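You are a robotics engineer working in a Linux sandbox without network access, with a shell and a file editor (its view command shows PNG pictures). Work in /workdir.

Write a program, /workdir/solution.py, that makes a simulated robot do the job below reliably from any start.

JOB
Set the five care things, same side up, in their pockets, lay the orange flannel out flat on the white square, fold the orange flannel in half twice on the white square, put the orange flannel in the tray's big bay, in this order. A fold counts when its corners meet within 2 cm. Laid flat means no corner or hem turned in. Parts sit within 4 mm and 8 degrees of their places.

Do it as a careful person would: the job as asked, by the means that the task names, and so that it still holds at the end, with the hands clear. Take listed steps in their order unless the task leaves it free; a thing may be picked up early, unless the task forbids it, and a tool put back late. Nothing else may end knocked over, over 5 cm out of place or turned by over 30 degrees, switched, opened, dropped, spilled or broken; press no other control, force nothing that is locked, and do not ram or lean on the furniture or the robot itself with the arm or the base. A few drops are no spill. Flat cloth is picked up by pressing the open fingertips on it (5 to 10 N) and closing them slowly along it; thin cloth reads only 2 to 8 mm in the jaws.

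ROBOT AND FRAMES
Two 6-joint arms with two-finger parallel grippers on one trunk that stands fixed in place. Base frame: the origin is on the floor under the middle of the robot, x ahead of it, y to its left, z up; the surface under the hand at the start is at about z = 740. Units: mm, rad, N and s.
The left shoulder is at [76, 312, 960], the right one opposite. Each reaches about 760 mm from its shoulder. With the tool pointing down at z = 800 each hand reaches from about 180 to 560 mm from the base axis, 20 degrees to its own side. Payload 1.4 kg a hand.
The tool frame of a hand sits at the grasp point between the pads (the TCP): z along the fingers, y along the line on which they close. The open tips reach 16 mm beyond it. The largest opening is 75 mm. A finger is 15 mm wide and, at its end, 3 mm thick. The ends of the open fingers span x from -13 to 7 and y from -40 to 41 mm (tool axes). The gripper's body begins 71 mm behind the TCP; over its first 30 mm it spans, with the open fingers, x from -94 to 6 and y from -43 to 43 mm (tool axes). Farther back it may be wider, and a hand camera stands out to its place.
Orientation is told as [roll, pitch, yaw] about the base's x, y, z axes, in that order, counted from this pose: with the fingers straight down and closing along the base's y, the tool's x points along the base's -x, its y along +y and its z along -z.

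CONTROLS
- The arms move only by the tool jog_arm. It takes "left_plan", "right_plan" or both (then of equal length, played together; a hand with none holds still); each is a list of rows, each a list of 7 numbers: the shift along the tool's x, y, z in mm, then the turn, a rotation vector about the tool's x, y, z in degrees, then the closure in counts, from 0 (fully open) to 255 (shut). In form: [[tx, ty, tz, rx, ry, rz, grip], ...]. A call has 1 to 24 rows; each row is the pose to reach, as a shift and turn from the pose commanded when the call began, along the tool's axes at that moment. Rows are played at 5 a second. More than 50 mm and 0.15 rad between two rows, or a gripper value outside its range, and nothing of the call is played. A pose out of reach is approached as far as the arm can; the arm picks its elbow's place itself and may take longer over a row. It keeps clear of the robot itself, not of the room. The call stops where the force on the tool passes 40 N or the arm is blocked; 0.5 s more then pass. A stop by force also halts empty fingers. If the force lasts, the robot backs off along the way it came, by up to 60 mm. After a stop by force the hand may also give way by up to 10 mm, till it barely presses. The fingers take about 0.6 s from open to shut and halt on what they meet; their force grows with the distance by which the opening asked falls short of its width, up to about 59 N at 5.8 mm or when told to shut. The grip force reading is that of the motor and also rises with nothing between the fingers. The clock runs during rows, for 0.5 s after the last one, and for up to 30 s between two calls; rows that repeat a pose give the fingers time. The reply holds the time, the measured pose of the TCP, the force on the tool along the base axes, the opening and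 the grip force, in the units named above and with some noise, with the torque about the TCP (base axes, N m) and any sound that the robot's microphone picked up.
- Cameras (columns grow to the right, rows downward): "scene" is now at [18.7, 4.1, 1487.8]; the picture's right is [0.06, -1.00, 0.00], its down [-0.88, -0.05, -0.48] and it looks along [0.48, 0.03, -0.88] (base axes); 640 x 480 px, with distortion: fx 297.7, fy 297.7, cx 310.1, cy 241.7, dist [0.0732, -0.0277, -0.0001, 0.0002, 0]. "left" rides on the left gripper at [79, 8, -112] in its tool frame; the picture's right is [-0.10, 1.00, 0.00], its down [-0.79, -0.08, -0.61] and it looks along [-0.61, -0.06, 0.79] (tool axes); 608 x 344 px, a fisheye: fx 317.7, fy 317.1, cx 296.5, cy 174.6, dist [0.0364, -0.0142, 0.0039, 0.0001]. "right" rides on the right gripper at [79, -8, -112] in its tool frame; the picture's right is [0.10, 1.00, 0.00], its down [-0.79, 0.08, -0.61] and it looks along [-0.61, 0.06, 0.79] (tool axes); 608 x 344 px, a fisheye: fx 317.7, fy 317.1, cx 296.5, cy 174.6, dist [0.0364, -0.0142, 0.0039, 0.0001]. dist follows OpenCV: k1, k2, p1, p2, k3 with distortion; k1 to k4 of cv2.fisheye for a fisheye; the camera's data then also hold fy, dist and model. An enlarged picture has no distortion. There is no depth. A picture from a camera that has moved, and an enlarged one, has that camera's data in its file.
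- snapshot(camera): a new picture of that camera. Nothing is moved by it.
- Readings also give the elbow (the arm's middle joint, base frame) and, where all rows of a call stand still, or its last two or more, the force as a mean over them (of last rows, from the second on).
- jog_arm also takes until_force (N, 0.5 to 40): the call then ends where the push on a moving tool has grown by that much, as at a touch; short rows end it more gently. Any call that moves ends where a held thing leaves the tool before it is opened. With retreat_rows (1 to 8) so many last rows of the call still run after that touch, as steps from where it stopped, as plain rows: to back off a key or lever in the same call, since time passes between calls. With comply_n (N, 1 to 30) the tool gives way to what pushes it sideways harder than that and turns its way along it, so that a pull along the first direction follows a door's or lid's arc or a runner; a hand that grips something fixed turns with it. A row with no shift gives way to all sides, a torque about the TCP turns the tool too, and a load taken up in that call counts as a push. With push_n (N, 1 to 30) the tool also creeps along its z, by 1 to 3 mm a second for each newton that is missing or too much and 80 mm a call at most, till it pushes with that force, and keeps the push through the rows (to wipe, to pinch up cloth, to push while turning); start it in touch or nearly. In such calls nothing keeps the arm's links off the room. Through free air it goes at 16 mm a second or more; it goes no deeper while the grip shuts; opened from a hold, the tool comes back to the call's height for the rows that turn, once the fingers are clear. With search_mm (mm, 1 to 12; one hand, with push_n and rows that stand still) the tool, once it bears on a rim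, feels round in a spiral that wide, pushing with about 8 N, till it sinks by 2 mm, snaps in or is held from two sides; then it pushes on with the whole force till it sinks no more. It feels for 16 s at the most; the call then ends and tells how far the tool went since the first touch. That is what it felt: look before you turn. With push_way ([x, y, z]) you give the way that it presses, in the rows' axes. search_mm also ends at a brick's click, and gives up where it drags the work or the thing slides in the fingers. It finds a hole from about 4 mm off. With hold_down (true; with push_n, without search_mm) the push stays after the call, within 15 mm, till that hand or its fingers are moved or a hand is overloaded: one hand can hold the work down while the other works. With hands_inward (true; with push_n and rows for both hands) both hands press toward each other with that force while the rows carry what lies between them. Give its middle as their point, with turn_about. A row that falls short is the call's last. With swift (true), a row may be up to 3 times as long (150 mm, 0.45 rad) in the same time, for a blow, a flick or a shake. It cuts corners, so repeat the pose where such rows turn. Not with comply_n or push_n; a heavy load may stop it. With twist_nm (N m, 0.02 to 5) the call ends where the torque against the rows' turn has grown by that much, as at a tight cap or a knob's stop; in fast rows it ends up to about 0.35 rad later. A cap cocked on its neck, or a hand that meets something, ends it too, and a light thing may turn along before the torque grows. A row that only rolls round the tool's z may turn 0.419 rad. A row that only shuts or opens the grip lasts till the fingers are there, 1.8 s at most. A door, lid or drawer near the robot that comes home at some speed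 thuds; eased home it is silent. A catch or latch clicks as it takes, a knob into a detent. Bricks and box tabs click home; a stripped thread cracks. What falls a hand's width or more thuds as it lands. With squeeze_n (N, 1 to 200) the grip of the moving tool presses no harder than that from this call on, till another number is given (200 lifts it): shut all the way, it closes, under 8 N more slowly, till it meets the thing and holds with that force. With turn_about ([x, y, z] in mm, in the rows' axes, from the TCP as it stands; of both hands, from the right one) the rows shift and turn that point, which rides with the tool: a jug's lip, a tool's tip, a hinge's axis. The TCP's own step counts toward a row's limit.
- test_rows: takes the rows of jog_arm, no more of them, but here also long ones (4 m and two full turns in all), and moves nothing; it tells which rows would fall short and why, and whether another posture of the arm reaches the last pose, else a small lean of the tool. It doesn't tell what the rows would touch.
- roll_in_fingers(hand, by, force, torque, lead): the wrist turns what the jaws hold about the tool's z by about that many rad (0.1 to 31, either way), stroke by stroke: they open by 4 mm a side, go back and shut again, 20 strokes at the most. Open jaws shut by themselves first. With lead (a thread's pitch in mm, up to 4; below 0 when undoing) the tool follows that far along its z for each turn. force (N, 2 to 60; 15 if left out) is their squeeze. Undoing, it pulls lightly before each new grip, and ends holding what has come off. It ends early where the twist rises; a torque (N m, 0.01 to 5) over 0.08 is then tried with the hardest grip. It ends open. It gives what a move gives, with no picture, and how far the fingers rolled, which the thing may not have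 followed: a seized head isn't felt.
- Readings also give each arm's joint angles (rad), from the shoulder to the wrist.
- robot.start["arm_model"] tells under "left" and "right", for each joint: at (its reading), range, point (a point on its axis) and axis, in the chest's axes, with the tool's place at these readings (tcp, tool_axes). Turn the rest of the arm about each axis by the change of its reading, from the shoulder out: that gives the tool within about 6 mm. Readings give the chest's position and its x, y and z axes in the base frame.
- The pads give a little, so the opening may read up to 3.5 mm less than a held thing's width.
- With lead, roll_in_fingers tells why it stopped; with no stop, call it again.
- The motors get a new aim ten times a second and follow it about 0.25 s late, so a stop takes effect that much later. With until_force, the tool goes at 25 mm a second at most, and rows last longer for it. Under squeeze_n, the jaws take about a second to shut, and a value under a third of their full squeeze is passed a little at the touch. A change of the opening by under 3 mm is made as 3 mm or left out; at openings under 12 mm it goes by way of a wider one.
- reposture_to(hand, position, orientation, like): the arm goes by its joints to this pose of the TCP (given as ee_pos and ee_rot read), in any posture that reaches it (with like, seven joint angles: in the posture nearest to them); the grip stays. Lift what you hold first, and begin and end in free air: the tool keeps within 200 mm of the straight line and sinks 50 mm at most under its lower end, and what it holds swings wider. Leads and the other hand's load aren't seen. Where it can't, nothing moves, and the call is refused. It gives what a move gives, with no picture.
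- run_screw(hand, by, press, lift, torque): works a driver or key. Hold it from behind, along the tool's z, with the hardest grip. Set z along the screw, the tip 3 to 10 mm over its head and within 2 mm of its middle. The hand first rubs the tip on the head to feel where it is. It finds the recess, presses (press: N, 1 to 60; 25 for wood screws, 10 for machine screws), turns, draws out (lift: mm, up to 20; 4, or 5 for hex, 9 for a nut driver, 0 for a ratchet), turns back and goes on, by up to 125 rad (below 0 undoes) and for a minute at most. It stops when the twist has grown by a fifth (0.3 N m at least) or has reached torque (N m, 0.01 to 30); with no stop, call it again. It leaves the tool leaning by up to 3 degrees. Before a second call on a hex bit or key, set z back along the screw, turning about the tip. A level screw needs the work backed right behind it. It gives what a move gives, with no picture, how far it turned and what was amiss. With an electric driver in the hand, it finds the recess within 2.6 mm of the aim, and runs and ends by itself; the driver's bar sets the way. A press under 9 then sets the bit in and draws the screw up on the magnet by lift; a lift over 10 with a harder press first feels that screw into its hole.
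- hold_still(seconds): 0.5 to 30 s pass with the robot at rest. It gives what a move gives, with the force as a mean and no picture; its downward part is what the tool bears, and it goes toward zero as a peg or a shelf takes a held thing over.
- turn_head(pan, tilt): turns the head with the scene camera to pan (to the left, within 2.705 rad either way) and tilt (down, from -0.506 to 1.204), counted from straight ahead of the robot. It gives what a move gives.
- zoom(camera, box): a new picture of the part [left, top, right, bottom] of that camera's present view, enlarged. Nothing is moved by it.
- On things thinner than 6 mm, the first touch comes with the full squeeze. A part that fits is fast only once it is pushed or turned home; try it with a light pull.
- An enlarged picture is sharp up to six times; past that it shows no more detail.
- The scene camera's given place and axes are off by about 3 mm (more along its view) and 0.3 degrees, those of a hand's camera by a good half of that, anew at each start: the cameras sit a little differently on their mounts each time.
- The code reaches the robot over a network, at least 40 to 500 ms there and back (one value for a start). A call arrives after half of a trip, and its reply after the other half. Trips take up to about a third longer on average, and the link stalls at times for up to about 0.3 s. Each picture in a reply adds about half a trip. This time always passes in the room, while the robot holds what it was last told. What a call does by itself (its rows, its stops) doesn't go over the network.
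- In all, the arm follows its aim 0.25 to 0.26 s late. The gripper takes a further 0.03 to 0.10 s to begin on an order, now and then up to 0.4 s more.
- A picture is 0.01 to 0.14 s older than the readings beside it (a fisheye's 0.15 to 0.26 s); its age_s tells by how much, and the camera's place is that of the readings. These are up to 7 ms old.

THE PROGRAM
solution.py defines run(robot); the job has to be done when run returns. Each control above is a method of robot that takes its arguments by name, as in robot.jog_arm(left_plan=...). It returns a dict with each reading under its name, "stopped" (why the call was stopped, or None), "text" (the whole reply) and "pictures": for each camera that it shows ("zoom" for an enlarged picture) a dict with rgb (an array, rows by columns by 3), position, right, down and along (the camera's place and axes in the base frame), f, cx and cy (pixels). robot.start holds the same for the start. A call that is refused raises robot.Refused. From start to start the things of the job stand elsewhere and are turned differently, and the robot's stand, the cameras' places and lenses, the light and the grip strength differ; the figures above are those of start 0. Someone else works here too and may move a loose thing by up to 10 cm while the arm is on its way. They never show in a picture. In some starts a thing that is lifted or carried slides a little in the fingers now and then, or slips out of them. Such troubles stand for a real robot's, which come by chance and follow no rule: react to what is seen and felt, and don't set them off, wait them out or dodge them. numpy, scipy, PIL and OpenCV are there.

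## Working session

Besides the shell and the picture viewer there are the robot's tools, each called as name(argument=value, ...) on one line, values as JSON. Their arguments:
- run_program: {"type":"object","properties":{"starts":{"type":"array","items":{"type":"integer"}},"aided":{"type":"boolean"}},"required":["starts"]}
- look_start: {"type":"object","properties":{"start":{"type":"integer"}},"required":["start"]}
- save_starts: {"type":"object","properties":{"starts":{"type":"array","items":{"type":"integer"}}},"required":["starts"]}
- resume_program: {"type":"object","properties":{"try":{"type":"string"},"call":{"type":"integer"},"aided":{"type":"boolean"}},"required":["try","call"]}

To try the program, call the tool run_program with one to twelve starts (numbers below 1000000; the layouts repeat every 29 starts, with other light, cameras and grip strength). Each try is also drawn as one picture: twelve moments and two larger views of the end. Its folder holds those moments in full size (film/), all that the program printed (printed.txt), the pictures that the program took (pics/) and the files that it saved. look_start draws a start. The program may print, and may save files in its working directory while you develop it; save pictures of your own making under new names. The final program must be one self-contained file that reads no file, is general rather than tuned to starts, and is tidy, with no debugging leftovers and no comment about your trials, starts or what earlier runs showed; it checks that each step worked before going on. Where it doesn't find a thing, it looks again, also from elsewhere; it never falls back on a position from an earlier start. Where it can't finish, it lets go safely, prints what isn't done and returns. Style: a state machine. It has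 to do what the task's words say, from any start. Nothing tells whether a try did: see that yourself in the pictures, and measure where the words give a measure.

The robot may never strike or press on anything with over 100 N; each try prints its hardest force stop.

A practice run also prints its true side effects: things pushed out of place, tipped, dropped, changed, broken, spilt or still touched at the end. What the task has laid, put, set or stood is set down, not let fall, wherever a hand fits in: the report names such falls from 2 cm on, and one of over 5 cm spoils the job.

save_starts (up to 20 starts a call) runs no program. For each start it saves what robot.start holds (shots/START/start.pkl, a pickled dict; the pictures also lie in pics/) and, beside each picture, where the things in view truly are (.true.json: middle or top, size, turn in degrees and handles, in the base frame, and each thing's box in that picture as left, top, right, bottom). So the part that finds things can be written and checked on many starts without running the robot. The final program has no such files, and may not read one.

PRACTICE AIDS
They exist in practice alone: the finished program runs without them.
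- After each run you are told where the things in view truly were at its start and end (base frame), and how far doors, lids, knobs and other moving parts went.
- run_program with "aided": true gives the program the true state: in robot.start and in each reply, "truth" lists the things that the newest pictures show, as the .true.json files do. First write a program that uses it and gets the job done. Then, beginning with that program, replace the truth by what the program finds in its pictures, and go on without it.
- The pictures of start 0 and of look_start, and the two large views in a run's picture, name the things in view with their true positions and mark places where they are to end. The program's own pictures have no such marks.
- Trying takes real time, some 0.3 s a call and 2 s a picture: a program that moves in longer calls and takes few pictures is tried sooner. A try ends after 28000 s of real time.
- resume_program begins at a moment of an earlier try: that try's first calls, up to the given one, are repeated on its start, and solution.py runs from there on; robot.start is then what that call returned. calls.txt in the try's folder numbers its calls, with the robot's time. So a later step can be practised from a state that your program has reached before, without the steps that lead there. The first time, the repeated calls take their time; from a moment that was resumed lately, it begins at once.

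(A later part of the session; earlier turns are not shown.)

View /workdir/v/o.png

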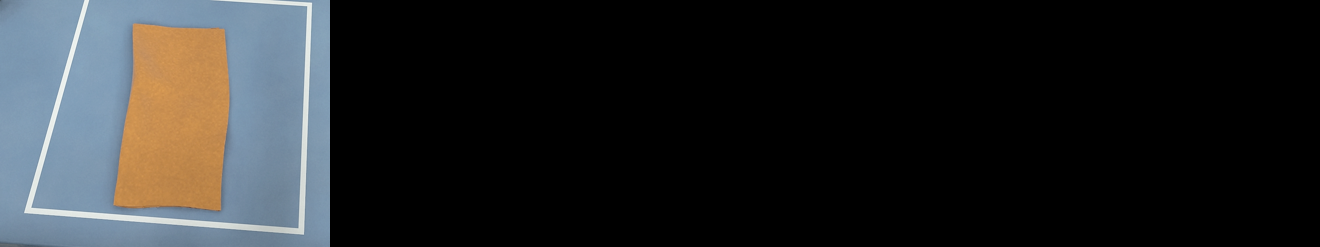

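```bash
cd /workdir && ls && wc -l src/* && cat src/l_folder.py
```

```text
__pycache__
_all.py
dev
pics
runs
shots
solution.py
src
start0
v
   117 src/a_geom.py
    79 src/b_kin.py
   174 src/c_edges.py
   122 src/d_shapes.py
   286 src/e_arm.py
   177 src/f_scene.py
   369 src/g_plan.py
   123 src/h_survey.py
   166 src/i_hands.py
   213 src/j_porter.py
   104 src/k_flannel.py
   340 src/l_folder.py
   114 src/z_main.py
  2384 total
def fingertips(point, height, yaw, tilt=0.0, lean=0.0):
    R = tool_axes(yaw, tilt, lean)
    return pose(R, level(point, height) - R @ TIP)


def hands_apart(one, other):
    """The gap between two shut hands at these poses."""
    return np.linalg.norm(apply(one, hand_points(5))[:, None] - apply(other, hand_points(5)), axis=-1).min()


TOW = ((175, 122), (145, 105), (118, 93), (90, 78), (60, 57), (30, 32), (0, 6))


class Scoop:
    """A hand that holds the flannel's edge flat, with one finger under it and one on it.

    heading: the way the fingers point; side: 1 with the hand's camera to the right of that, else -1."""

    DIP, GAPE = 0.5, 22.0

    def __init__(self, arm, heading, side):
        self.arm, self.heading, self.side, self.floor = arm, heading, side, 0.0

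    def pose(self, point, height, dip=DIP, opening=3.0, turn=0.0):
        """The tool's pose with the fingers pointing down by the dip and the lower tip over the point."""
        heading = self.heading + turn
        return fingertips(point + toward(heading) * math.sin(dip) * opening / 2, self.floor + height + math.cos(dip) * opening / 2,
                          heading + self.side * math.pi / 2, 0, self.side * (dip - math.pi / 2))

    def rolled(self, point, height, dip, roll):
        """The pose of the shut jaws, rolled about the fingers."""
        tool = self.pose(point, height, dip)
        R = tool[:3, :3] @ rot_z(roll)
        return pose(R, apply(tool, TIP) - R @ TIP)

    def flattest(self, point, height, dip):
        """The pose at this dip, or at a steeper one if the arm's reach demands that."""
        tools = [self.pose(point, height, steeper) for steeper in np.arange(dip, 1.1, 0.04)]
        return next((tool for tool in tools if self.arm.comfortable(tool, 0.5)), tools[0])

    @property
    def tip(self):
        """The lower fingertip."""
        tips = apply(self.arm.tool, TIP + np.outer([-0.5, 0.5], [0, self.arm.opening, 0]))
        return tips[tips[:, 2].argmin()]

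    def jaws(self, opening, height, dip=DIP):
        """Poses and grips that open or shut the jaws while the lower finger stays where it is."""
        arm, gaps = self.arm, np.linspace(self.arm.opening, opening, 6)[[1, 2, 3, 4, 5, 5, 5]]
        heights = np.linspace(self.tip[2] - TABLE - self.floor, height, 4)[[1, 2, 3, 3, 3, 3, 3]]
        poses = [arm.kin.forward(arm.need_joints(self.pose(level(self.tip), h, dip, max(3.0, gap)))) for h, gap in zip(heights, gaps)]
        return poses, [counts(gap) for gap in gaps]

    def touch_down(self, hands, point, gape):
        """Set the lower fingertip on the table."""
        self.arm.grip = counts(gape)
        hands.press({self.arm: self.pose(point, 0, opening=gape)}, 2)
        self.floor = self.tip[2] - TABLE

    def slide(self, *points):
        """Slide the lower fingertip along the table."""
        arm = self.arm
        stopped = arm.move(*[self.pose(point, 0, opening=arm.opening) for point in points], step=4, rest=2, push_n=2, push_way=arm.down())
        way = toward(self.heading)  #D
        note('slid', stopped, self.floor, (self.tip - points[-1]) @ way, (self.tip - points[-1]) @ across(way), arm.force)  #D
        if FILM and arm.sign < 0: tipshot(arm, 60)  #D
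        if stopped:
            raise Trouble(stopped)

    def opening_in(self, edge):
        """The place near a point of the flannel's edge at which that stands highest off the table, and the height."""
        view, way = self.arm.picture(), toward(self.heading)
        spots, heights = np.arange(-36, 37.0), np.arange(-14, 26, 0.5)
        orange = np.float32(tints(view)[..., 0] - tints(view)[..., 1])
        for _ in range(2):
            wall = edge + spots[:, None, None] * across(way) + heights[:, None] * UP
            profile = heights[(from_above(view, orange, wall) > 0.9).argmax(1)]
            ray = edge + UP * np.percentile(profile, 20) - view.T[:3, 3]
            edge = edge + way * ((view.T[:3, 3] + ray * (TABLE - view.T[2, 3]) / ray[2] - edge) @ way)
        room = np.convolve(profile, np.ones(11) / 11, "same")
        best = np.where(np.abs(spots) < 17, room, -np.inf).argmax()
        note('opening', spots[best], room[best], profile[::4])  #D
        if FILM: tipshot(self.arm, 60)  #D
        return edge + across(way) * spots[best], room[best]

    def clamp(self, height, layers):
        """Shut the jaws at this height."""
        arm = self.arm
        for _ in range(4):
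            stopped = arm.play(*self.jaws(0, height), squeeze_n=200)
            note('clamped', arm.opening, stopped)  #D
            if not stopped and arm.opening < layers + 2.2:
                break
            if not stopped:
                arm.play(*self.jaws(self.GAPE, height))
        if FILM: tipshot(arm, 60) if arm.sign < 0 else 0  #D
        if arm.opening < layers - 0.5:
            raise Trouble("the flannel's edge is not between the fingers")


class Folder:
    """Spreads the flannel and folds it."""

    PINCH_FORCE, HANG, NOSE = 10, 145.0, 16.0

    def __init__(self, hands, head):
        self.hands, self.head, self.table = hands, head, hands.table
        self.left, self.right = hands.arms
        square = self.table.square
        yaw, middle = wrap(yaw_of(square), math.pi / 2), square[:3, 3]
        self.place = flat_pose(*(middle[:2] + np.clip([380, 130] - middle[:2], -18, 18)), yaw)
        self.crease = level([np.clip(330, middle[0] - 120, middle[0]), self.place[1, 3]])
        self.floor = {arm: 0.0 for arm in hands.arms}

    def look(self):
        """The flannel from above."""
        rough = Flannel(self.head.overview(), 4.0)
        low, high = rough.outline.min(0) - 25, rough.outline.max(0) + 25
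        flannel = Flannel(self.head.close_up([level([x, y]) for x in (low[0], high[0]) for y in (low[1], high[1])]))
        note('flannel', flannel.corners[:, :2].round(), [round(flannel.slack(p)) for p in ([0,1],[1,2],[2,3],[3,0],[0,2],[1,3])], round(flannel.area ** 0.5), true_cloth())  #D
        return flannel

    def clear(self, arm, tool, opening):
        """Whether the arm reaches the pose, with the hand clear of all but the table and the flannel."""
        points = apply(tool, hand_points(opening))
        return arm.comfortable(tool) and self.table.clearance(points[points[:, 2] > TABLE + 12], "cloth") > 4

    def stroke(self, arm, start, end, other=None):
        """The plainest way to draw the flannel from one point to another with the fingertips, clear of the other
        hand's stroke; None if there is none."""
        options = itertools.product((0, 0.4, -0.4, 0.9, -0.9, 1.4, -1.4), np.arange(-0.3, 0.8, 0.1))
        for roll, tilt in sorted(options, key=lambda option: abs(option[0]) / 3 + abs(option[1])):
            yaw = arm.bearing((start + end) / 2) + roll
            if all(self.clear(arm, fingertips(point, height, yaw, tilt), 5) for point in (start, end) for height in (0, 50)):
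                drag = Drag(arm, fingertips(start, 0, yaw, tilt), end - start, 5.0)
                if other is None or min(hands_apart(shifted(drag.tool, drag.shift * s), shifted(other.tool, other.shift * s))
                                        for s in (0, 1)) > 50:
                    return drag
        return None

    def strokes(self, starts, ends):
        """Strokes of the right and the left hand, to be made together; None if they can't be."""
        first = self.stroke(self.right, starts[0], ends[0])
        second = first and self.stroke(self.left, starts[1], ends[1], first)
        return second and [first, second]

    def on_its_place(self, flannel):
        return np.linalg.norm(flannel.middle - self.place[:3, 3]) < 24 and abs(flannel.turn - yaw_of(self.place)) < 0.14

    def draw_to_place(self, flannel):
        """Draw a corner at either side toward its place on the square: those that have to lead."""
        starts = flannel.corners - flannel.outward * 24
        ends = apply(self.place, Flannel.CORNERS * (Flannel.SIDE - 24 * math.sqrt(2)))
        need = ((ends - starts) * flannel.outward).sum(1)
        right, left = need[:2].argmax(), 2 + need[2:].argmax()
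        drags = self.strokes(starts[[right, left]], ends[[right, left]])
        single = self.stroke(self.right, starts[right], ends[right]) or self.stroke(self.left, starts[left], ends[left])
        note('spread', right, left, drags is not None)  #D
        if not drags and not single:
            raise Trouble("the flannel is out of reach")
        self.hands.draw(drags or [single], 4)

    def stretch(self, flannel):
        """Draw apart the two corners between which there is most slack."""
        corners = flannel.corners
        for pair in sorted(([0, 2], [1, 3], [0, 1], [3, 2], [0, 3], [1, 2]), key=flannel.slack, reverse=True):
            starts = (corners - flannel.outward * 18)[pair]
            way = unit(corners[pair[1]] - corners[pair[0]]) * (flannel.slack(pair) + 13)
            for share in (0.5, 0.1, 0.9):
                drags = self.strokes(starts, starts + np.outer([-share, 1 - share], way))
                if drags:
                    note('stretch', pair, flannel.slack(pair), share)  #D
                    return self.hands.draw(drags, 4)
        raise Trouble("the flannel is out of reach")

    def check_hold(self, *arms):
        for arm in arms:
            if not 1.0 < arm.opening < 12:
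                raise Trouble(f"the flannel is not in the {arm.side} hand")

    def pinch(self, tools):
        """Press the open fingertips on the flannel at these poses, close them together and lift a little."""
        for arm, tool in tools.items():
            self.hands.press({arm: tool}, self.PINCH_FORCE)
            self.floor[arm] = arm.tip[2] - TABLE
        for _ in range(4):
            rows = 1 + int(max(arm.opening for arm in tools) / 3.8)
            grips = {arm: [*np.linspace(counts(arm.opening), 255, rows + 1)[1:], 255, 255] for arm in tools}
            stopped = play(self.hands.link, {arm: ([arm.aim] * (rows + 2), grips[arm]) for arm in tools}, squeeze_n=200)
            note('pinched', *[arm.opening for arm in tools], stopped)  #D
            if not stopped:
                break
            for arm in tools:
                arm.play([arm.aim] * 4, [counts(arm.opening)] * 4, push_n=self.PINCH_FORCE, push_way=arm.down())
        self.hands.lift_off(tools, 25)
        self.check_hold(*tools)

    def holding(self, arm, point, height, yaw, tilt, lean=0.0):
        """A hand's pose on the ridge. It leans as told, or by more if its reach demands that."""
        tools = [fingertips(point, height + self.floor[arm], yaw, tilt, lean + math.copysign(more, lean))
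                 for more in np.arange(0, 0.6, 0.04)]
        return next((tool for tool in tools if arm.comfortable(tool)), tools[0])

    def carry(self, stations, step, rest):
        stopped = self.hands.together({arm: [station[arm] for station in stations] for arm in stations[0]}, step, rest)
        self.check_hold(*stations[0])
        if stopped:
            raise Trouble(stopped)

    def double(self, tilts, yaw, crease, last_yaw, trailing):
        """Lift the pinched ridge till the halves hang together, and tow them down so that it becomes a crease at
        the given place. tilts: each hand's at the first and at the last; the hands head along the ridge."""
        tips = np.array([level(arm.tip) for arm in tilts])
        middle, span, side = tips.mean(0), np.linalg.norm(tips[0] - tips[-1]) * 1.025, across(toward(last_yaw)) @ trailing
        top = crease + trailing * TOW[0][0]

        def station(point, height, share, lean):
            heading = yaw + (last_yaw - yaw) * share
            return {arm: self.holding(arm, point + toward(heading) * arm.sign * span / 2, height, heading,
                                      first + (last - first) * share, lean * side) for arm, (first, last) in tilts.items()}

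        self.carry([station(middle, self.HANG, 0, 0)], 14, 1)
        note('hang', (own() - [0, 0, list(tilts)[0].tip[2]])[:, 2].round(), *[arm.opening for arm in tilts])  #D
        self.carry([station(middle + (top - middle) * s, self.HANG, s, 0.25 * s) for s in np.linspace(0.2, 1, 5)], 14, 4)
        self.carry([station(crease + trailing * run, height, 1, 0.55 - 0.3 * run / TOW[0][0]) for run, height in TOW], 10, 2)
        play(self.hands.link, {arm: ([arm.aim] * 6, [counts(gap) for gap in (8, 15, 22, 30, 30, 30)]) for arm in tilts})
        self.hands.together({arm: [shifted(arm.tool, UP * 52 - trailing * 20)] for arm in tilts}, 10)
        self.hands.park()

    def side_corners(self, arm, near, far):
        """Where the hand's camera sees the two corners at its side of the flannel."""
        flannel, along = Flannel(arm.picture()), unit(far - near)
        seen = [flannel.corner(corner, sense * along + across(along) * arm.sign) for corner, sense in ((near, -1), (far, 1))]
        note('corners', arm.side, [c is not None and (c - k)[:2].round(1).tolist() for c, k in zip(seen, (near, far))])  #D
        if seen[0] is None or seen[1] is None:
            raise Trouble("the flannel is not where it was")
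        return np.array(seen)

    def fold_once(self, flannel):
        """Lift the flannel by both ends of its middle line and lay it down doubled, the crease toward the robot."""
        left, right, corners = self.left, self.right, flannel.corners
        yaw = angle_of(corners[2:].sum(0) - corners[:2].sum(0))
        sides = {right: corners[[0, 1]], left: corners[[3, 2]]}
        insets = {right: toward(yaw) * 15, left: toward(yaw) * -19}
        end = sides[right].mean(0) + insets[right]
        tilts = {right: (right.least_tilt([end, level(end, 135)], yaw, least=0.25) or 0.6, 0.25), left: (-0.1, 0.0)}

        def tools(height):
            return {arm: fingertips(sides[arm].mean(0) + insets[arm], height, yaw, tilts[arm][0]) for arm in sides}

        left.grip = right.grip = counts(55)
        self.hands.travel(tools(55), 4)
        sides = {arm: self.side_corners(arm, *sides[arm]) for arm in sides}
        self.pinch(tools(0))
        for arm, (near, far) in sides.items():
            way = unit(far - near)
            try:
                near, far = self.side_corners(arm, near + way * 22, far - way * 22)
            except Trouble:
                continue
            note('uneven', (near + far - 2 * arm.tip) @ way, arm.opening)  #D
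        self.double(tilts, angle_of(left.tip - right.tip), self.crease, yaw_of(self.place) + math.pi / 2, self.place[:3, 0])

    def spin(self, middle, yaw, turn, place):
        """Turn the folded flannel under the open fingertips and draw its middle to the place."""
        arm = self.left
        arm.grip = counts(75)
        push = self.hands.press({arm: fingertips(middle, 0, yaw)}, 4)
        height = arm.tip[2] - TABLE
        way = [fingertips(middle + (place - middle) * s, height, yaw + turn * s) for s in np.linspace(0.25, 1, 4)]
        self.hands.together({arm: way}, 10, 3, **push)
        self.hands.lift_off([arm], 50)
        self.hands.park()

    def turn_strip(self, flannel):
        """Lay the doubled flannel lengthwise, with its hems toward the right hand."""
        corners = flannel.corners
        yaw = angle_of(corners[2:].sum(0) - corners[:2].sum(0)) - math.pi / 2
        self.spin(flannel.middle, yaw, (yaw_of(self.place) - math.pi / 2 - yaw) * 1.07, self.place[:3, 3])

    def fold_again(self, flannel):
        """Clamp both near corners of the doubled flannel and turn that end over, like a page, onto the far end."""
        left, right, corners = self.left, self.right, flannel.corners
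        along = unit(corners[1:3].sum(0) - corners[[0, 3]].sum(0))
        way = across(along)
        hem = flannel.reach_from(corners[0] + along * 38, -way)
        crease = flannel.reach_from(corners[3] + along * 20, way)
        scoops = [Scoop(right, angle_of(way), 1), Scoop(left, angle_of(-way), 1)]
        left.grip = counts(56)
        self.hands.press({left: fingertips(hem + way * 35, 0, angle_of(-way), 0.7)}, 6)
        shove = level(left.tip) - (hem + way * 35)
        hem, crease = hem + shove, crease + shove
        scoops[0].touch_down(self.hands, hem - way * 18, 28)
        left.set_opening(43, 4, 2)
        door, height = scoops[0].opening_in(hem)
        scoops[0].slide(door - way * 8, door + way * 20)
        left.set_opening(51, 3, 1)
        scoops[0].clamp(2, 2)
        self.hands.lift_off([left], 20)
        scoops[1].touch_down(self.hands, crease + way * 18, 24)
        scoops[1].slide(crease - way * 24)
        scoops[1].clamp(2, 2)
        starts, ends = [level(scoop.tip) for scoop in scoops], []
        for scoop, start, near, far in zip(scoops, starts, corners[[0, 3]], corners[[1, 2]]):
            seen = Flannel(scoop.arm.picture()).corner(near + shove, way * scoop.arm.sign - along, 35)
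            flap = (near + shove if seen is None else seen) - start
            note('flap', seen is not None, flap @ along, flap @ way)  #D
            ends.append(far + along * (flap @ along) - way * (flap @ way))
        note('tips', ((own() - starts[0]) @ np.array([along, way]).T).round())  #D
        if FILM: snap(hem + way * 60 + along * 80, 170)  #D
        stations = [{} for _ in range(12)]
        for scoop, start, end in zip(scoops, starts, ends):
            radius = np.linalg.norm(end - start) / 2
            for roll in np.radians(np.arange(180, 89, -10)):
                tools = []
                for s in np.arange(1, 13) / 12:
                    reach = radius * (1 - 0.1 * abs(math.sin(2 * math.pi * s))) - 6 * math.sin(math.pi * s)
                    point = (start + end) / 2 - unit(end - start) * reach * math.cos(math.pi * s)
                    height = 3 + 7 * s + reach * math.sin(math.pi * s)
                    options = [scoop.rolled(point, height, dip, -scoop.arm.sign * min(roll, math.pi * s))
                               for dip in np.arange(0.52 - 0.3 * math.sin(math.pi * s), 1.0, 0.04)]
                    tools.append(next((tool for tool in options if scoop.arm.comfortable(tool, 0.5)
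                                       and self.hands.lowest(scoop.arm, tool) > min(height - 9, 8) + scoop.floor), None))
                if all(tool is not None for tool in tools):
                    break
            else:
                raise Trouble("the flannel is out of reach")
            note('page', math.degrees(roll), radius, [round(math.asin(-t[2, 2]), 2) for t in tools])  #D
            for station, tool in zip(stations, tools):
                station[scoop.arm] = tool
        self.carry(stations[:6], 16, 0)
        if FILM: snap(hem + way * 60 + along * 110, 170)  #D
        self.carry(stations[6:], 12, 3)
        note('held', true_cloth() if own() is not None else 0, *[scoop.arm.tip - end for scoop, end in zip(scoops, ends)])  #D
        if FILM: snap(hem + way * 60 + along * 150, 120)  #D
        play(self.hands.link, {arm: ([shifted(arm.aim, UP * rise) for rise in (2, 4, 6, 7, 7, 7)], [counts(gap) for gap in (8, 14, 20, 22, 22, 22)])
                               for arm in (right, left)})
        self.hands.together({arm: [shifted(arm.tool, way * arm.sign * out + UP * up) for out, up in ((30, 3), (45, 40))]
                             for arm in (right, left)}, 6, 1)
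        self.hands.park()
```

```bash
cd /workdir && cat src/k_flannel.py src/i_hands.py src/e_arm.py
```

```text
def level(point, height=0.0):
    return np.array([point[0], point[1], TABLE + height])


def toward(angle):
    return rot_z(angle)[:, 0]


def angle_of(way):
    return math.atan2(way[1], way[0])


def across(way):
    """The level direction to the left of this one."""
    return np.cross(UP, way)


def enclosed(polygons):
    following = np.roll(polygons, -1, -2)
    return 0.5 * (polygons[..., 0] * following[..., 1] - polygons[..., 1] * following[..., 0]).sum(-1)


class Flannel:
    """The flannel as one picture shows it.

    outline: its edge, laid on the table; rim: the part of that which nothing hides;
    corners: the four that span most of it, near right, far right, far left and near left."""

    SIDE = 252.0
    CORNERS = np.array([[-1, -1, 0], [1, -1, 0], [1, 1, 0], [-1, 1, 0]]) / 2

    def __init__(self, view, height=1.5):
        self.view, mask = view, cloth_mask(view)
        contours = cv2.findContours(cv2.morphologyEx(mask, cv2.MORPH_OPEN, np.ones((3, 3))), cv2.RETR_EXTERNAL, cv2.CHAIN_APPROX_NONE)[0]
        contours = sorted((c[:, 0].astype(float) for c in contours if len(c) > 120), key=len, reverse=True)
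        if not contours:
            raise Trouble("the flannel is not to be seen")
        colours = tints(view)
        grey = np.uint8((colours[..., 1] < -0.13) & (colours[..., 2] < 0) & (mask == 0)) * 255
        hidden = cv2.morphologyEx(grey, cv2.MORPH_OPEN, np.ones((7, 7))) | getattr(view, "hidden", 0)
        pixels = np.vstack(contours)
        self.seen = view.inside(pixels, 3) & (sample(cv2.dilate(hidden, np.ones((9, 9))), pixels) == 0)
        self.points = view.on_plane(pixels, TABLE + height) - UP * height
        self.outline, self.rim = self.points[:len(contours[0])], self.points[self.seen]
        self.area = abs(enclosed(self.outline))
        self.corners = self.widest_corners()
        self.middle = self.corners.mean(0)

    def widest_corners(self):
        hull = cv2.approxPolyDP(cv2.convexHull(np.float32(self.outline[:, :2])), 0.8, True)[:, 0].astype(float)
        if len(hull) < 4:
            raise Trouble("the flannel is not to be seen")
        quads = hull[np.array(list(itertools.combinations(range(len(hull)), 4)))]
        quad = quads[np.abs(enclosed(quads)).argmax()]
        quad = quad if enclosed(quad) > 0 else quad[::-1]
        quad = max((np.roll(quad, i, 0) for i in range(4)), key=lambda q: (q * self.CORNERS[:, :2]).sum())
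        return np.array([level(corner) for corner in quad])

    def edge(self, first, last, reach=14.0):
        """The straight edge near the line between two points: its two ends, and the share of it that is seen."""
        length, way = np.linalg.norm(last - first), unit(last - first)
        s, d = (self.rim - first) @ way / length, (self.rim - first) @ across(way)
        near = (s > 0.05) & (s < 0.95) & (np.abs(d) < reach * 1.5)
        terms, d, ends = np.stack([1 - s[near], s[near]], 1), d[near], np.zeros(2)
        for scale in (reach, reach / 2, reach / 4, 2.0, 1.5):
            weighted = terms.T / (1 + ((d - terms @ ends) / scale) ** 2) ** 2
            ends = np.linalg.solve(weighted @ terms + 0.2 * np.array([[1.1, -1], [-1, 1.1]]), weighted @ d)
        share = len(np.unique((s[near][np.abs(d - terms @ ends) < 3] * 20).astype(int))) / 18
        return first + across(way) * ends[0], last + across(way) * ends[1], share

    def corner(self, near, outward, reach=30.0):
        """The corner near a point that sticks out in the given direction; None if it doesn't show."""
        close = np.linalg.norm(self.points - near, axis=1) < reach
        best = np.where(close, self.points @ outward, -np.inf).argmax()
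        found = close[best] and self.seen[best] and np.linalg.norm(self.points[best] - near) < reach - 3
        return self.points[best] if found else None

    def reach_from(self, point, way):
        """Where a line from the point along the way meets the outline."""
        offsets = self.outline - point
        near = np.abs(offsets @ across(way)) < 8
        if not near.any():
            raise Trouble("the flannel is not where it was")
        return point + way * (offsets[near] @ way).max()

    @property
    def outward(self):
        """For each corner, the way in which it points."""
        corners = self.corners
        return np.array([unit(unit(corners[i] - corners[i - 1]) + unit(corners[i] - corners[i - 3])) for i in range(4)])

    @property
    def turn(self):
        offsets = self.corners - self.middle
        return math.atan2(np.cross(self.CORNERS, offsets)[:, 2].sum(), (self.CORNERS * offsets).sum())

    def slack(self, pair):
        """By how much two corners lie nearer to each other than those of the flat flannel."""
        return np.linalg.norm(np.diff(self.CORNERS[pair], axis=0)) * self.SIDE - np.linalg.norm(np.diff(self.corners[pair], axis=0))

    def is_flat(self, slack):
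        """Whether it lies spread out, short of its full size by no more than the slack."""
        pairs = itertools.combinations(range(4), 2)
        return max(self.slack(list(pair)) for pair in pairs) < slack and self.area > (self.SIDE - slack) ** 2
class Hands:
    """Moves of the two arms over the table, and what they learn from their own cameras."""

    TRAVEL = 85.0

    def __init__(self, link, table):
        self.link, self.table = link, table
        self.left, self.right = self.arms = [Arm(link, "left"), Arm(link, "right")]

    @staticmethod
    def parking(arm):
        return pose(tool_axes(arm.sign * 0.6), [225, arm.sign * 565, TABLE + 215])

    @staticmethod
    def lowest(arm, T):
        return apply(T, hand_points(arm.opening))[:, 2].min() - TABLE

    def raised(self, arm, T, height):
        """The pose lifted till no part of the hand is below the height, and drawn in if that is out of reach."""
        lift = UP * max(0.0, height - self.lowest(arm, T))
        inward = unit([*(arm.kin.foot - T[:2, 3]), 0])
        for draw in (0, 15, 30, 50, 80, 120):
            for pitch in (0, 0.15, 0.3, 0.5):
                goal = nudged(T, [*(lift + inward * draw), *(np.cross(UP, inward) * pitch)])
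                if arm.easy_joints(goal, 0.4) is not None:
                    return goal
        return T

    def way_to(self, arm, goal, height=TRAVEL):
        """Poses that lead the empty hand up, across and down to the goal."""
        here = arm.tool
        first, last = self.raised(arm, here, height), self.raised(arm, goal, height)
        a, b = arm.need_joints(first), arm.need_joints(last)
        across = [arm.true_pose(a + (b - a) * s) for s in np.linspace(0, 1, 2 + int(np.abs(b - a).max() / 0.3))[1:-1]]
        return [first] + [self.raised(arm, T, height) for T in across] + [last, goal]

    def travel(self, goals, rest=0, height=TRAVEL):
        """Take one empty hand, or both, to their goals."""
        plans = {}
        for arm, goal in goals.items():
            *way, end = self.way_to(arm, goal, height)
            path = arm.path(way, 45)
            plans[arm] = (arm.poses(path + arm.path([end], 20, after=path[-1])), None)
        stopped = play(self.link, {arm: (poses + poses[-1:] * rest, None) for arm, (poses, _) in plans.items()})
        if stopped:
            raise Trouble(stopped)

    def park(self, *arms):
        """Take the hands aside, the one that is farther out first."""
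        for arm in sorted(arms or self.arms, key=lambda arm: -arm.tip[0]):
            if np.linalg.norm(arm.tool[:3, 3] - self.parking(arm)[:3, 3]) > 40:
                self.travel({arm: self.parking(arm)}, 1)
                if arm.adrift:
                    arm.renew_aim()

    @staticmethod
    def back_off(arm, length):
        """Draw the fingers back along themselves, and a little up."""
        arm.play([shifted(arm.aim, (UP * 10 - arm.aim[:3, 2] * length) * s) for s in np.linspace(0.25, 1, 4)])

    def together(self, ways, step, rest=0, **options):
        """Move the hands through their goals in step with each other; gives the reason for a stop, if any."""
        count = max(math.ceil(len(arm.path(way, step)) / len(way)) for arm, way in ways.items())
        plans = {arm: arm.poses(arm.path(way, step, count)) for arm, way in ways.items()}
        return play(self.link, {arm: (poses + poses[-1:] * rest, None) for arm, poses in plans.items()}, **options)

    def press(self, tools, force):
        """Take the hands to just over these poses and press their fingertips down. Gives the options that keep the push."""
        for arm in sorted(tools, key=lambda arm: tools[arm][0, 3]):
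            self.travel({arm: shifted(tools[arm], UP * 12)}, 3)
        options = dict(push_n=force, push_way=[0, 0, 1] if len(tools) > 1 else [*tools][0].down())
        aims = {arm: shifted(arm.aim, (tool[:3, 3] - arm.tool[:3, 3]) * [0.8, 0.8, 0]) for arm, tool in tools.items()}
        stopped = play(self.link, {arm: ([aim] * 8, None) for arm, aim in aims.items()}, **options)
        note('pressed', stopped, *[(arm.tip - apply(tool, TIP), arm.force) for arm, tool in tools.items()])  #D
        if stopped:
            raise Trouble(stopped)
        return options

    def draw(self, drags, force):
        """Press with the fingertips of one hand or of both, draw them along the table and lift them."""
        for drag in drags:
            drag.arm.grip = counts(drag.opening)
        options = self.press({drag.arm: drag.tool for drag in drags}, force)
        ends = {drag.arm: shifted(drag.tool, drag.shift + UP * (drag.arm.tool[2, 3] - drag.tool[2, 3])) for drag in drags}
        stopped = self.together({arm: [end] for arm, end in ends.items()}, 8, 3, **options)
        note('drawn', stopped, *[(arm.tool[:3, 3] - end[:3, 3], arm.force) for arm, end in ends.items()])  #D
        self.lift_off(ends, 55)

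    def lift_off(self, arms, height):
        """End a push by going straight up."""
        rises = [*np.arange(8, height, 12), height, height]
        stopped = play(self.link, {arm: ([shifted(arm.aim, UP * rise) for rise in rises], None) for arm in arms})
        for arm in arms:
            arm.allow_for_creep()
        return stopped

    def shove(self, drag):
        """Lower the fingertips behind something, push it along the table and take them away."""
        arm, above = drag.arm, shifted(drag.tool, UP * 30)
        arm.grip = counts(drag.opening)
        self.travel({arm: above})
        arm.settle(above, drag.tool, 3.0, 2)
        view = arm.picture()
        if drag.thing is None:
            self.sight_tray(arm, view)
        elif fit_thing(view, drag.thing.kind, drag.thing.T, (6, 6, 4, 0.02, 0.02, 0.15), 7.0)[1] < 0.3:
            raise Trouble(f"the {drag.thing.kind.name} is not where it was")
        arm.glide(above, drag.tool, until_force=8)
        note('behind', arm.tool[:3, 3] - drag.tool[:3, 3], self.link.last['stopped'])  #D
        if arm.tool[2, 3] - drag.tool[2, 3] < 7:
            arm.move(shifted(drag.tool, drag.shift), step=8, rest=3, lead=arm.offset, until_force=18 if drag.thing else 32)
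        note('shoved', arm.tool[:3, 3] - drag.tool[:3, 3] - drag.shift, self.link.last['stopped'], arm.force)  #D
        back = -unit(drag.shift) * 9
        arm.play([shifted(arm.aim, back + UP * h) for h in (0, 0, 12, 30)])

    def sight_tray(self, arm, view):
        camera = self.sight(arm, view, Edges())
        if camera is None:
            raise Trouble("the tray is not where it was")
        return camera

    def sight(self, arm, view, tape=TAPE, rough=False):
        """Measure the camera's pose against the tray and the square, and learn from it.
        Gives the measured pose, or None if too little of them was matched."""
        table = self.table
        hidden = hide_things(view, table.things, 12 if rough else 5)
        hidden |= cloth_mask(view, 4)

        def model(_, camera):
            return tape.moved(table.square) + tray_edges(table.tray, camera).moved(table.tray)

        def camera(x):
            return nudged(view.T, x, view.tool[:3, 3])

        spread = np.array([8, 8, 8, 0.06, 0.06, 0.06]) * (1 if rough else 0.4)
        reaches = (20, 16, 12) * rough + (10, 7, 5, 4, 3, 2, 1.5, 1, 1)
        x, info, share, count = fit_edges([(view, model, hidden)], lambda x, _: (np.eye(4), camera(x)), np.zeros(6),
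                                          lambda x: x / spread, reaches)
        note('sight', arm.side, x[:3], np.degrees(x[3:]), share, count)  #D
        if share < (0.55 if len(tape) else 0.4) or count < 60:
            return None
        measured = camera(x)
        arm.learn(view, measured, info)
        arm.place(view)
        return measured

    def calibrate(self, arm):
        """Look at the tray and the square from several postures, to learn the arm's errors."""
        square, tray = self.table.square[:3, 3], self.table.tray[:3, 3]
        own, other = (square, tray) if arm is self.left else (tray, square)
        middle = (2 * square + tray) / 3 if arm is self.left else (2 * square + tray) / 3 - [60, 0, 0]
        stations = [(own, 0, 0, 170), (own, -1.0, 0, 120), (own, 1.0, 0.1, 120), (own, 0.2, 0.45, 100),
                    (middle, 0.9 * arm.sign, 0, 110), (middle, -0.5 * arm.sign, 0.3, 110), (own, -0.3, -0.1, 150),
                    (own, 0.5, 0.2, 190), (own, -0.5, 0.2, 140)]
        for target, roll, tilt, height in stations:
            heading = arm.bearing(target) + roll
            goal = pose(tool_axes(heading, tilt), target + rot_z(heading) @ [-70 - 150 * tilt, 0, height])
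            inward = unit([*(arm.kin.foot - goal[:2, 3]), 0])
            goals = [shifted(goal, inward * d) for d in range(0, 200, 25)]
            goal = next((T for T in goals if arm.comfortable(T) and T[0, 3] > 230), None)
            if goal is not None and len(arm.sightings) < 6:
                self.travel({arm: goal}, 4, 100)
                self.sight(arm, arm.picture(), rough=len(arm.sightings) < 3)
        self.park(arm)
        if len(arm.sightings) < 3:
            raise Trouble(f"the {arm.side} hand's camera does not find the tray or the square")
class Trouble(Exception):
    """A step could not be done."""


def counts(opening):
    return float(np.clip(255 * (1 - opening / 75.0), 0, 255))


TIP = np.array([3.0, 0.0, 16.0])


def tips_at(point, yaw, tilt=0.0):
    """The tool's pose with the middle between the fingertips at the point."""
    R = tool_axes(yaw, tilt)
    return pose(R, np.asarray(point, float) - R @ TIP)


class Arm:
    """One arm. Its readings are off by unknown joint and mount errors, which it learns from its
    camera; all poses given to it and by it are the corrected ones."""

    SPREAD = np.array([0.03] * 6 + [7.0] * 3 + [2.0] * 3 + [0.003] * 3)
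    FRICTION = np.array([0.002, 0.006, 0.005, 0.009, 0.01, 0.01])

    def __init__(self, link, side):
        self.link, self.side = link, side
        self.sign = 1 if side == "left" else -1
        self.kin = Kinematics(link.last, side)
        self.errors = np.zeros(len(self.SPREAD))
        self.sightings = []
        self.aim = self.read()
        self.mount = inverse(self.aim) @ View(link.last["pictures"][side]).T
        self.grip = counts(self.opening)
        self.offset, self.sense, self.table_colour = np.zeros(6), np.ones(6), None
        self.adrift, self.creep = False, -UP

    @property
    def opening(self):
        return self.link.last[self.side + "_opening"]

    @property
    def joints(self):
        return np.array(self.link.last[self.side + "_joint angles"])[self.kin.used]

    @property
    def force(self):
        last = self.link.last
        return np.array(last.get(self.side + "_mean force", last[self.side + "_contact_force"]))

    @property
    def tip(self):
        return apply(self.tool, TIP)

    def down(self):
        """The way down, in the axes of the next call's rows."""
        return (-self.aim[2, :3]).round(4).tolist()

    def read(self):
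        return reading_pose(self.link.last, self.side)

    def allow_for_creep(self):
        """A push moves the commanded pose on by a length that only the readings show."""
        self.aim = shifted(self.aim, self.creep * (self.creep @ (self.read()[:3, 3] - self.aim[:3, 3])))

    def renew_aim(self):
        """Stops and pushes leave the commanded pose uncertain; a move to a pose named outright makes it known again."""
        like = np.array(self.link.last[self.side + "_joint angles"], float)
        angles = Rotation.from_matrix(self.aim[:3, :3] @ TOOL_DOWN).as_euler("xyz")
        try:
            self.link.call("reposture_to", hand=self.side, position=self.aim[:3, 3].tolist(), orientation=angles.tolist(),
                           like=like.tolist())
        except self.link.robot.Refused as refusal:
            note('REFUSED', refusal)  #D
            return
        self.adrift = False

    def sag(self, q):
        """How the wrist gives under the gripper's weight."""
        T, points, axes = self.kin.chain(q)
        moments = (np.cross(points[5] + 40 * T[:3, 2] - points, -UP) * axes).sum(1)
        return moments * np.array([0, 0, 0, 8e-5, 4e-5, 0])

    def correction(self, q, errors, sag=None):
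        sag = self.sag(q) if sag is None else sag
        return pose(np.eye(3), errors[6:9]) @ self.kin.forward(q + errors[:6] + sag) @ inverse(self.kin.forward(q))

    @property
    def tool(self):
        return self.correction(self.joints, self.errors) @ self.read()

    def true_mount(self, errors):
        return nudged(self.mount, errors[9:])

    def picture(self):
        """A picture from the hand's camera, with its best known pose and the gripper masked."""
        view = View(self.link.call("snapshot", camera=self.side)["pictures"][self.side])
        view.joints, view.read = self.joints, view.T @ inverse(self.mount)
        view.mount = self.mount
        view.hidden = gripper_mask(view, self.opening)
        view.table = self.table_colour = table_colour(view, self.table_colour)
        self.place(view)
        return view

    def place(self, view):
        view.tool = self.correction(view.joints, self.errors) @ view.read
        view.T = view.tool @ self.true_mount(self.errors)

    def learn(self, view, camera, info):
        """Take in a measured camera pose (info: its weight, for shifts and turns about the tool)."""
        spread = np.linalg.inv(info + 1e-6 * np.eye(6)) * 2 + np.diag([0.7] * 3 + [0.002] * 3) ** 2
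        weight = np.linalg.cholesky(np.linalg.inv(spread)).T
        self.sightings.append((view.joints, self.sag(view.joints), view.read, camera, view.tool[:3, 3], weight))
        self.sightings = self.sightings[:8] + self.sightings[8:][-14:]
        for _ in range(2):
            info, pull = np.diag(self.SPREAD ** -2), -self.errors / self.SPREAD ** 2
            for q, sag, read, camera, about, weight in self.sightings:
                tool = self.correction(q, self.errors, sag) @ read
                expected = tool @ self.true_mount(self.errors)
                step = camera @ inverse(expected)
                miss = weight @ np.concatenate([apply(step, about) - about, rotvec(step[:3, :3])])
                R, lever = tool[:3, :3], about - expected[:3, 3]
                J = np.zeros((6, len(self.errors)))
                J[:, :6] = self.kin.jacobian(q + self.errors[:6])[1]
                J[:3, 6:9], J[:3, 9:12], J[3:, 12:] = np.eye(3), R, R
                J[:3, 12:] = np.cross(R.T, lever).T
                J = weight @ J
                trust = 1 / (1 + miss @ miss / 36) if len(self.sightings) > 3 else 1.0
                info += trust * J.T @ J
                pull += trust * J.T @ miss
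            self.errors = self.errors + np.linalg.solve(info, pull)

    def joints_for(self, goal):
        """The joint readings at which the tool truly stands at the goal, or None."""
        q = self.kin.solve(shifted(goal, -self.errors[6:9]), 0.1)
        if q is None:
            return None
        q = q - self.errors[:6] - self.sag(q)
        return q if q[2] > 0.3 and self.kin.within(q, 0.015) else None

    def bearing(self, point):
        return math.atan2(point[1] - self.kin.foot[1], point[0] - self.kin.foot[0])

    def easy_joints(self, goal, bend=0.55):
        """The joint angles at the goal if it is in reach with room to spare in the elbow and the wrist."""
        q = self.kin.solve(shifted(goal, -self.errors[6:9]))
        if q is None:
            return None
        q = q - self.errors[:6]
        return q if q[2] > bend and self.kin.within(q, 0.07) else None

    def comfortable(self, goal, bend=0.62):
        return self.easy_joints(goal, bend) is not None

    def least_tilt(self, points, yaw, most=0.85, least=0.0):
        """The smallest tilt about the level closing line at which the fingertips reach all the points."""
        for tilt in np.arange(least, most + 0.01, 0.05):
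            if all(self.comfortable(tips_at(p, yaw, tilt)) for p in points):
                return tilt
        return None

    def aim_joints(self):
        q = self.kin.solve(self.aim, 0.1)
        return self.joints if q is None else q

    def true_pose(self, q):
        return self.correction(q, self.errors) @ self.kin.forward(q)

    def path(self, goals, step, count=None, after=None):
        """Joint readings along straight lines through the goals, about `step` mm apart."""
        q0 = self.aim_joints() if after is None else after
        p0 = self.true_pose(q0)[:3, 3]
        rows = []
        for goal in goals:
            q1 = self.need_joints(goal)
            turns = [self.kin.forward(q0 + (q1 - q0) * s)[:3, :3] for s in np.linspace(0, 1, 5)]
            turn = 4 * max(np.linalg.norm(rotvec(a.T @ b)) for a, b in zip(turns, turns[1:]))
            n = count or max(1, math.ceil(np.linalg.norm(goal[:3, 3] - p0) / step), math.ceil(turn / min(0.13, step / 200)))
            for s in np.arange(1, n) / n:
                q = q0 + (q1 - q0) * s
                R = self.true_pose(q)[:3, :3]
                straight = self.joints_for(pose(R, p0 + (goal[:3, 3] - p0) * s))
                rows.append(q if straight is None else straight)
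            rows.append(q1)
            q0, p0 = q1, goal[:3, 3]
        return rows

    def poses(self, path):
        """The poses to command for a path, split where a step would be too long for one row."""
        poses, q0, T0 = [], self.aim_joints(), self.aim
        for q in path:
            T = self.kin.forward(q)
            n = max(math.ceil(np.linalg.norm(T[:3, 3] - T0[:3, 3]) / 47),
                    math.ceil(np.linalg.norm(rotvec(T0[:3, :3].T @ T[:3, :3])) / 0.14))
            poses += [self.kin.forward(q0 + (q - q0) * i / n) for i in range(1, n)] + [T]
            q0, T0 = q, T
        return poses

    def rows(self, poses, grips=None):
        grips = [self.grip] * len(poses) if grips is None else grips
        steps = [inverse(self.aim) @ T for T in poses]
        return [[round(float(v), 3) for v in (*D[:3, 3], *np.degrees(rotvec(D[:3, :3])), g)] for D, g in zip(steps, grips)]

    def play(self, poses, grips=None, **options):
        """Command the poses; gives the reason for a stop, if any."""
        return play(self.link, {self: (poses, grips)}, **options)

    def move(self, *goals, step=40.0, rest=0, lead=0.0, **options):
        path = self.path(goals, step, after=self.aim_joints() - lead)
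        poses = self.poses([q + lead for q in path])
        return self.play(poses + poses[-1:] * rest, **options)

    def need_joints(self, goal):
        q = self.joints_for(goal)
        if q is None:
            raise Trouble(f"the {self.side} hand does not reach {np.round(goal[:3, 3])}")
        return q

    def settle(self, goal, onward, tolerance=1.0, tries=4):
        """Come to rest right on the goal, about to go on toward the pose `onward`.

        Friction holds each joint back from its command by an amount that stays the same as long as
        it moves the same way. So the arm takes a run-up, and learns by how much the command must lead."""
        target = self.need_joints(goal)
        way = self.need_joints(between(goal, onward, 10 / np.linalg.norm(onward[:3, 3] - goal[:3, 3]))) - target
        self.sense = np.where(np.abs(way) > 0.0008, np.sign(way), self.sense)
        run_up = self.sense * np.maximum(np.abs(way) * 1.3, self.FRICTION * 2 + 0.005)
        for attempt in range(tries):
            stopped = self.play(self.poses([target + self.lead - run_up * s for s in (1, 1, 0.6, 0.3, 0.1, 0, 0, 0, 0)]))
            if stopped:
                raise Trouble(stopped)
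            reached = self.kin.solve(self.read(), 0.1)
            miss = inverse(goal) @ self.tool
            note('settle', miss[:3, 3], np.degrees(rotvec(miss[:3, :3])), (self.lead * 1000).round(), ((target - reached) * 1000).round(1), self.sense)  #D
            if reached is None or np.linalg.norm(miss[:2, 3]) + 0.4 * abs(miss[2, 3]) + 50 * np.linalg.norm(rotvec(miss[:3, :3])) < tolerance:
                return
            self.offset = self.offset + np.clip(target - reached, -0.03, 0.03) * (0.9 if attempt == 0 else 0.6)

    @property
    def lead(self):
        return self.offset + self.FRICTION * self.sense

    def glide(self, start, goal, step=5.0, rest=2, **options):
        """Go on in a straight line from where the arm has settled."""
        n = max(1, math.ceil(np.linalg.norm(goal[:3, 3] - start[:3, 3]) / step))
        path = [self.need_joints(between(start, goal, min(1, i / n))) + self.lead for i in range(1, n + 1 + rest)]
        return self.play(self.poses(path), **options)

    def set_opening(self, opening, rows=1, rest=1, **options):
        grips = list(np.linspace(self.grip, counts(opening), rows + 1)[1:]) + [counts(opening)] * rest
        return self.play([self.aim] * len(grips), grips, **options)


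def play(link, plans, **options):
    """Play the poses and grips of one arm or of both together, in as many calls as it takes."""
    length = max(len(poses) for poses, _ in plans.values())
    for first in range(0, length, 24):
        rows, ends = {}, {}
        for arm, (poses, grips) in plans.items():
            take = [min(i, len(poses) - 1) for i in range(first, min(length, first + 24))]
            rows[arm.side + "_plan"] = arm.rows([poses[i] for i in take], grips and [grips[i] for i in take])
            ends[arm] = poses[take[-1]]
        reply = link.call("jog_arm", **rows, **options)
        stopped = reply["stopped"] or ("a row fell short" if "hand out of reach" in reply["text"] else None)
        for arm, end in ends.items():
            arm.grip, arm.adrift = rows[arm.side + "_plan"][-1][6], arm.adrift or bool(stopped) or "push_n" in options
            if "push_n" in options:
                arm.creep = arm.aim[:3, :3] @ options["push_way"]
            arm.aim = arm.read() if stopped else end
            if "push_n" in options:
                arm.allow_for_creep()
        if stopped:
            return stopped
    return None


class Link:
    """The calls to the robot, and its newest readings."""

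    def __init__(self, robot):
        self.robot, self.last = robot, robot.start

    def call(self, name, **arguments):
        reply = getattr(self.robot, name)(**arguments)
        if "left_ee_pos" in reply:
            self.last = reply
        return reply
```

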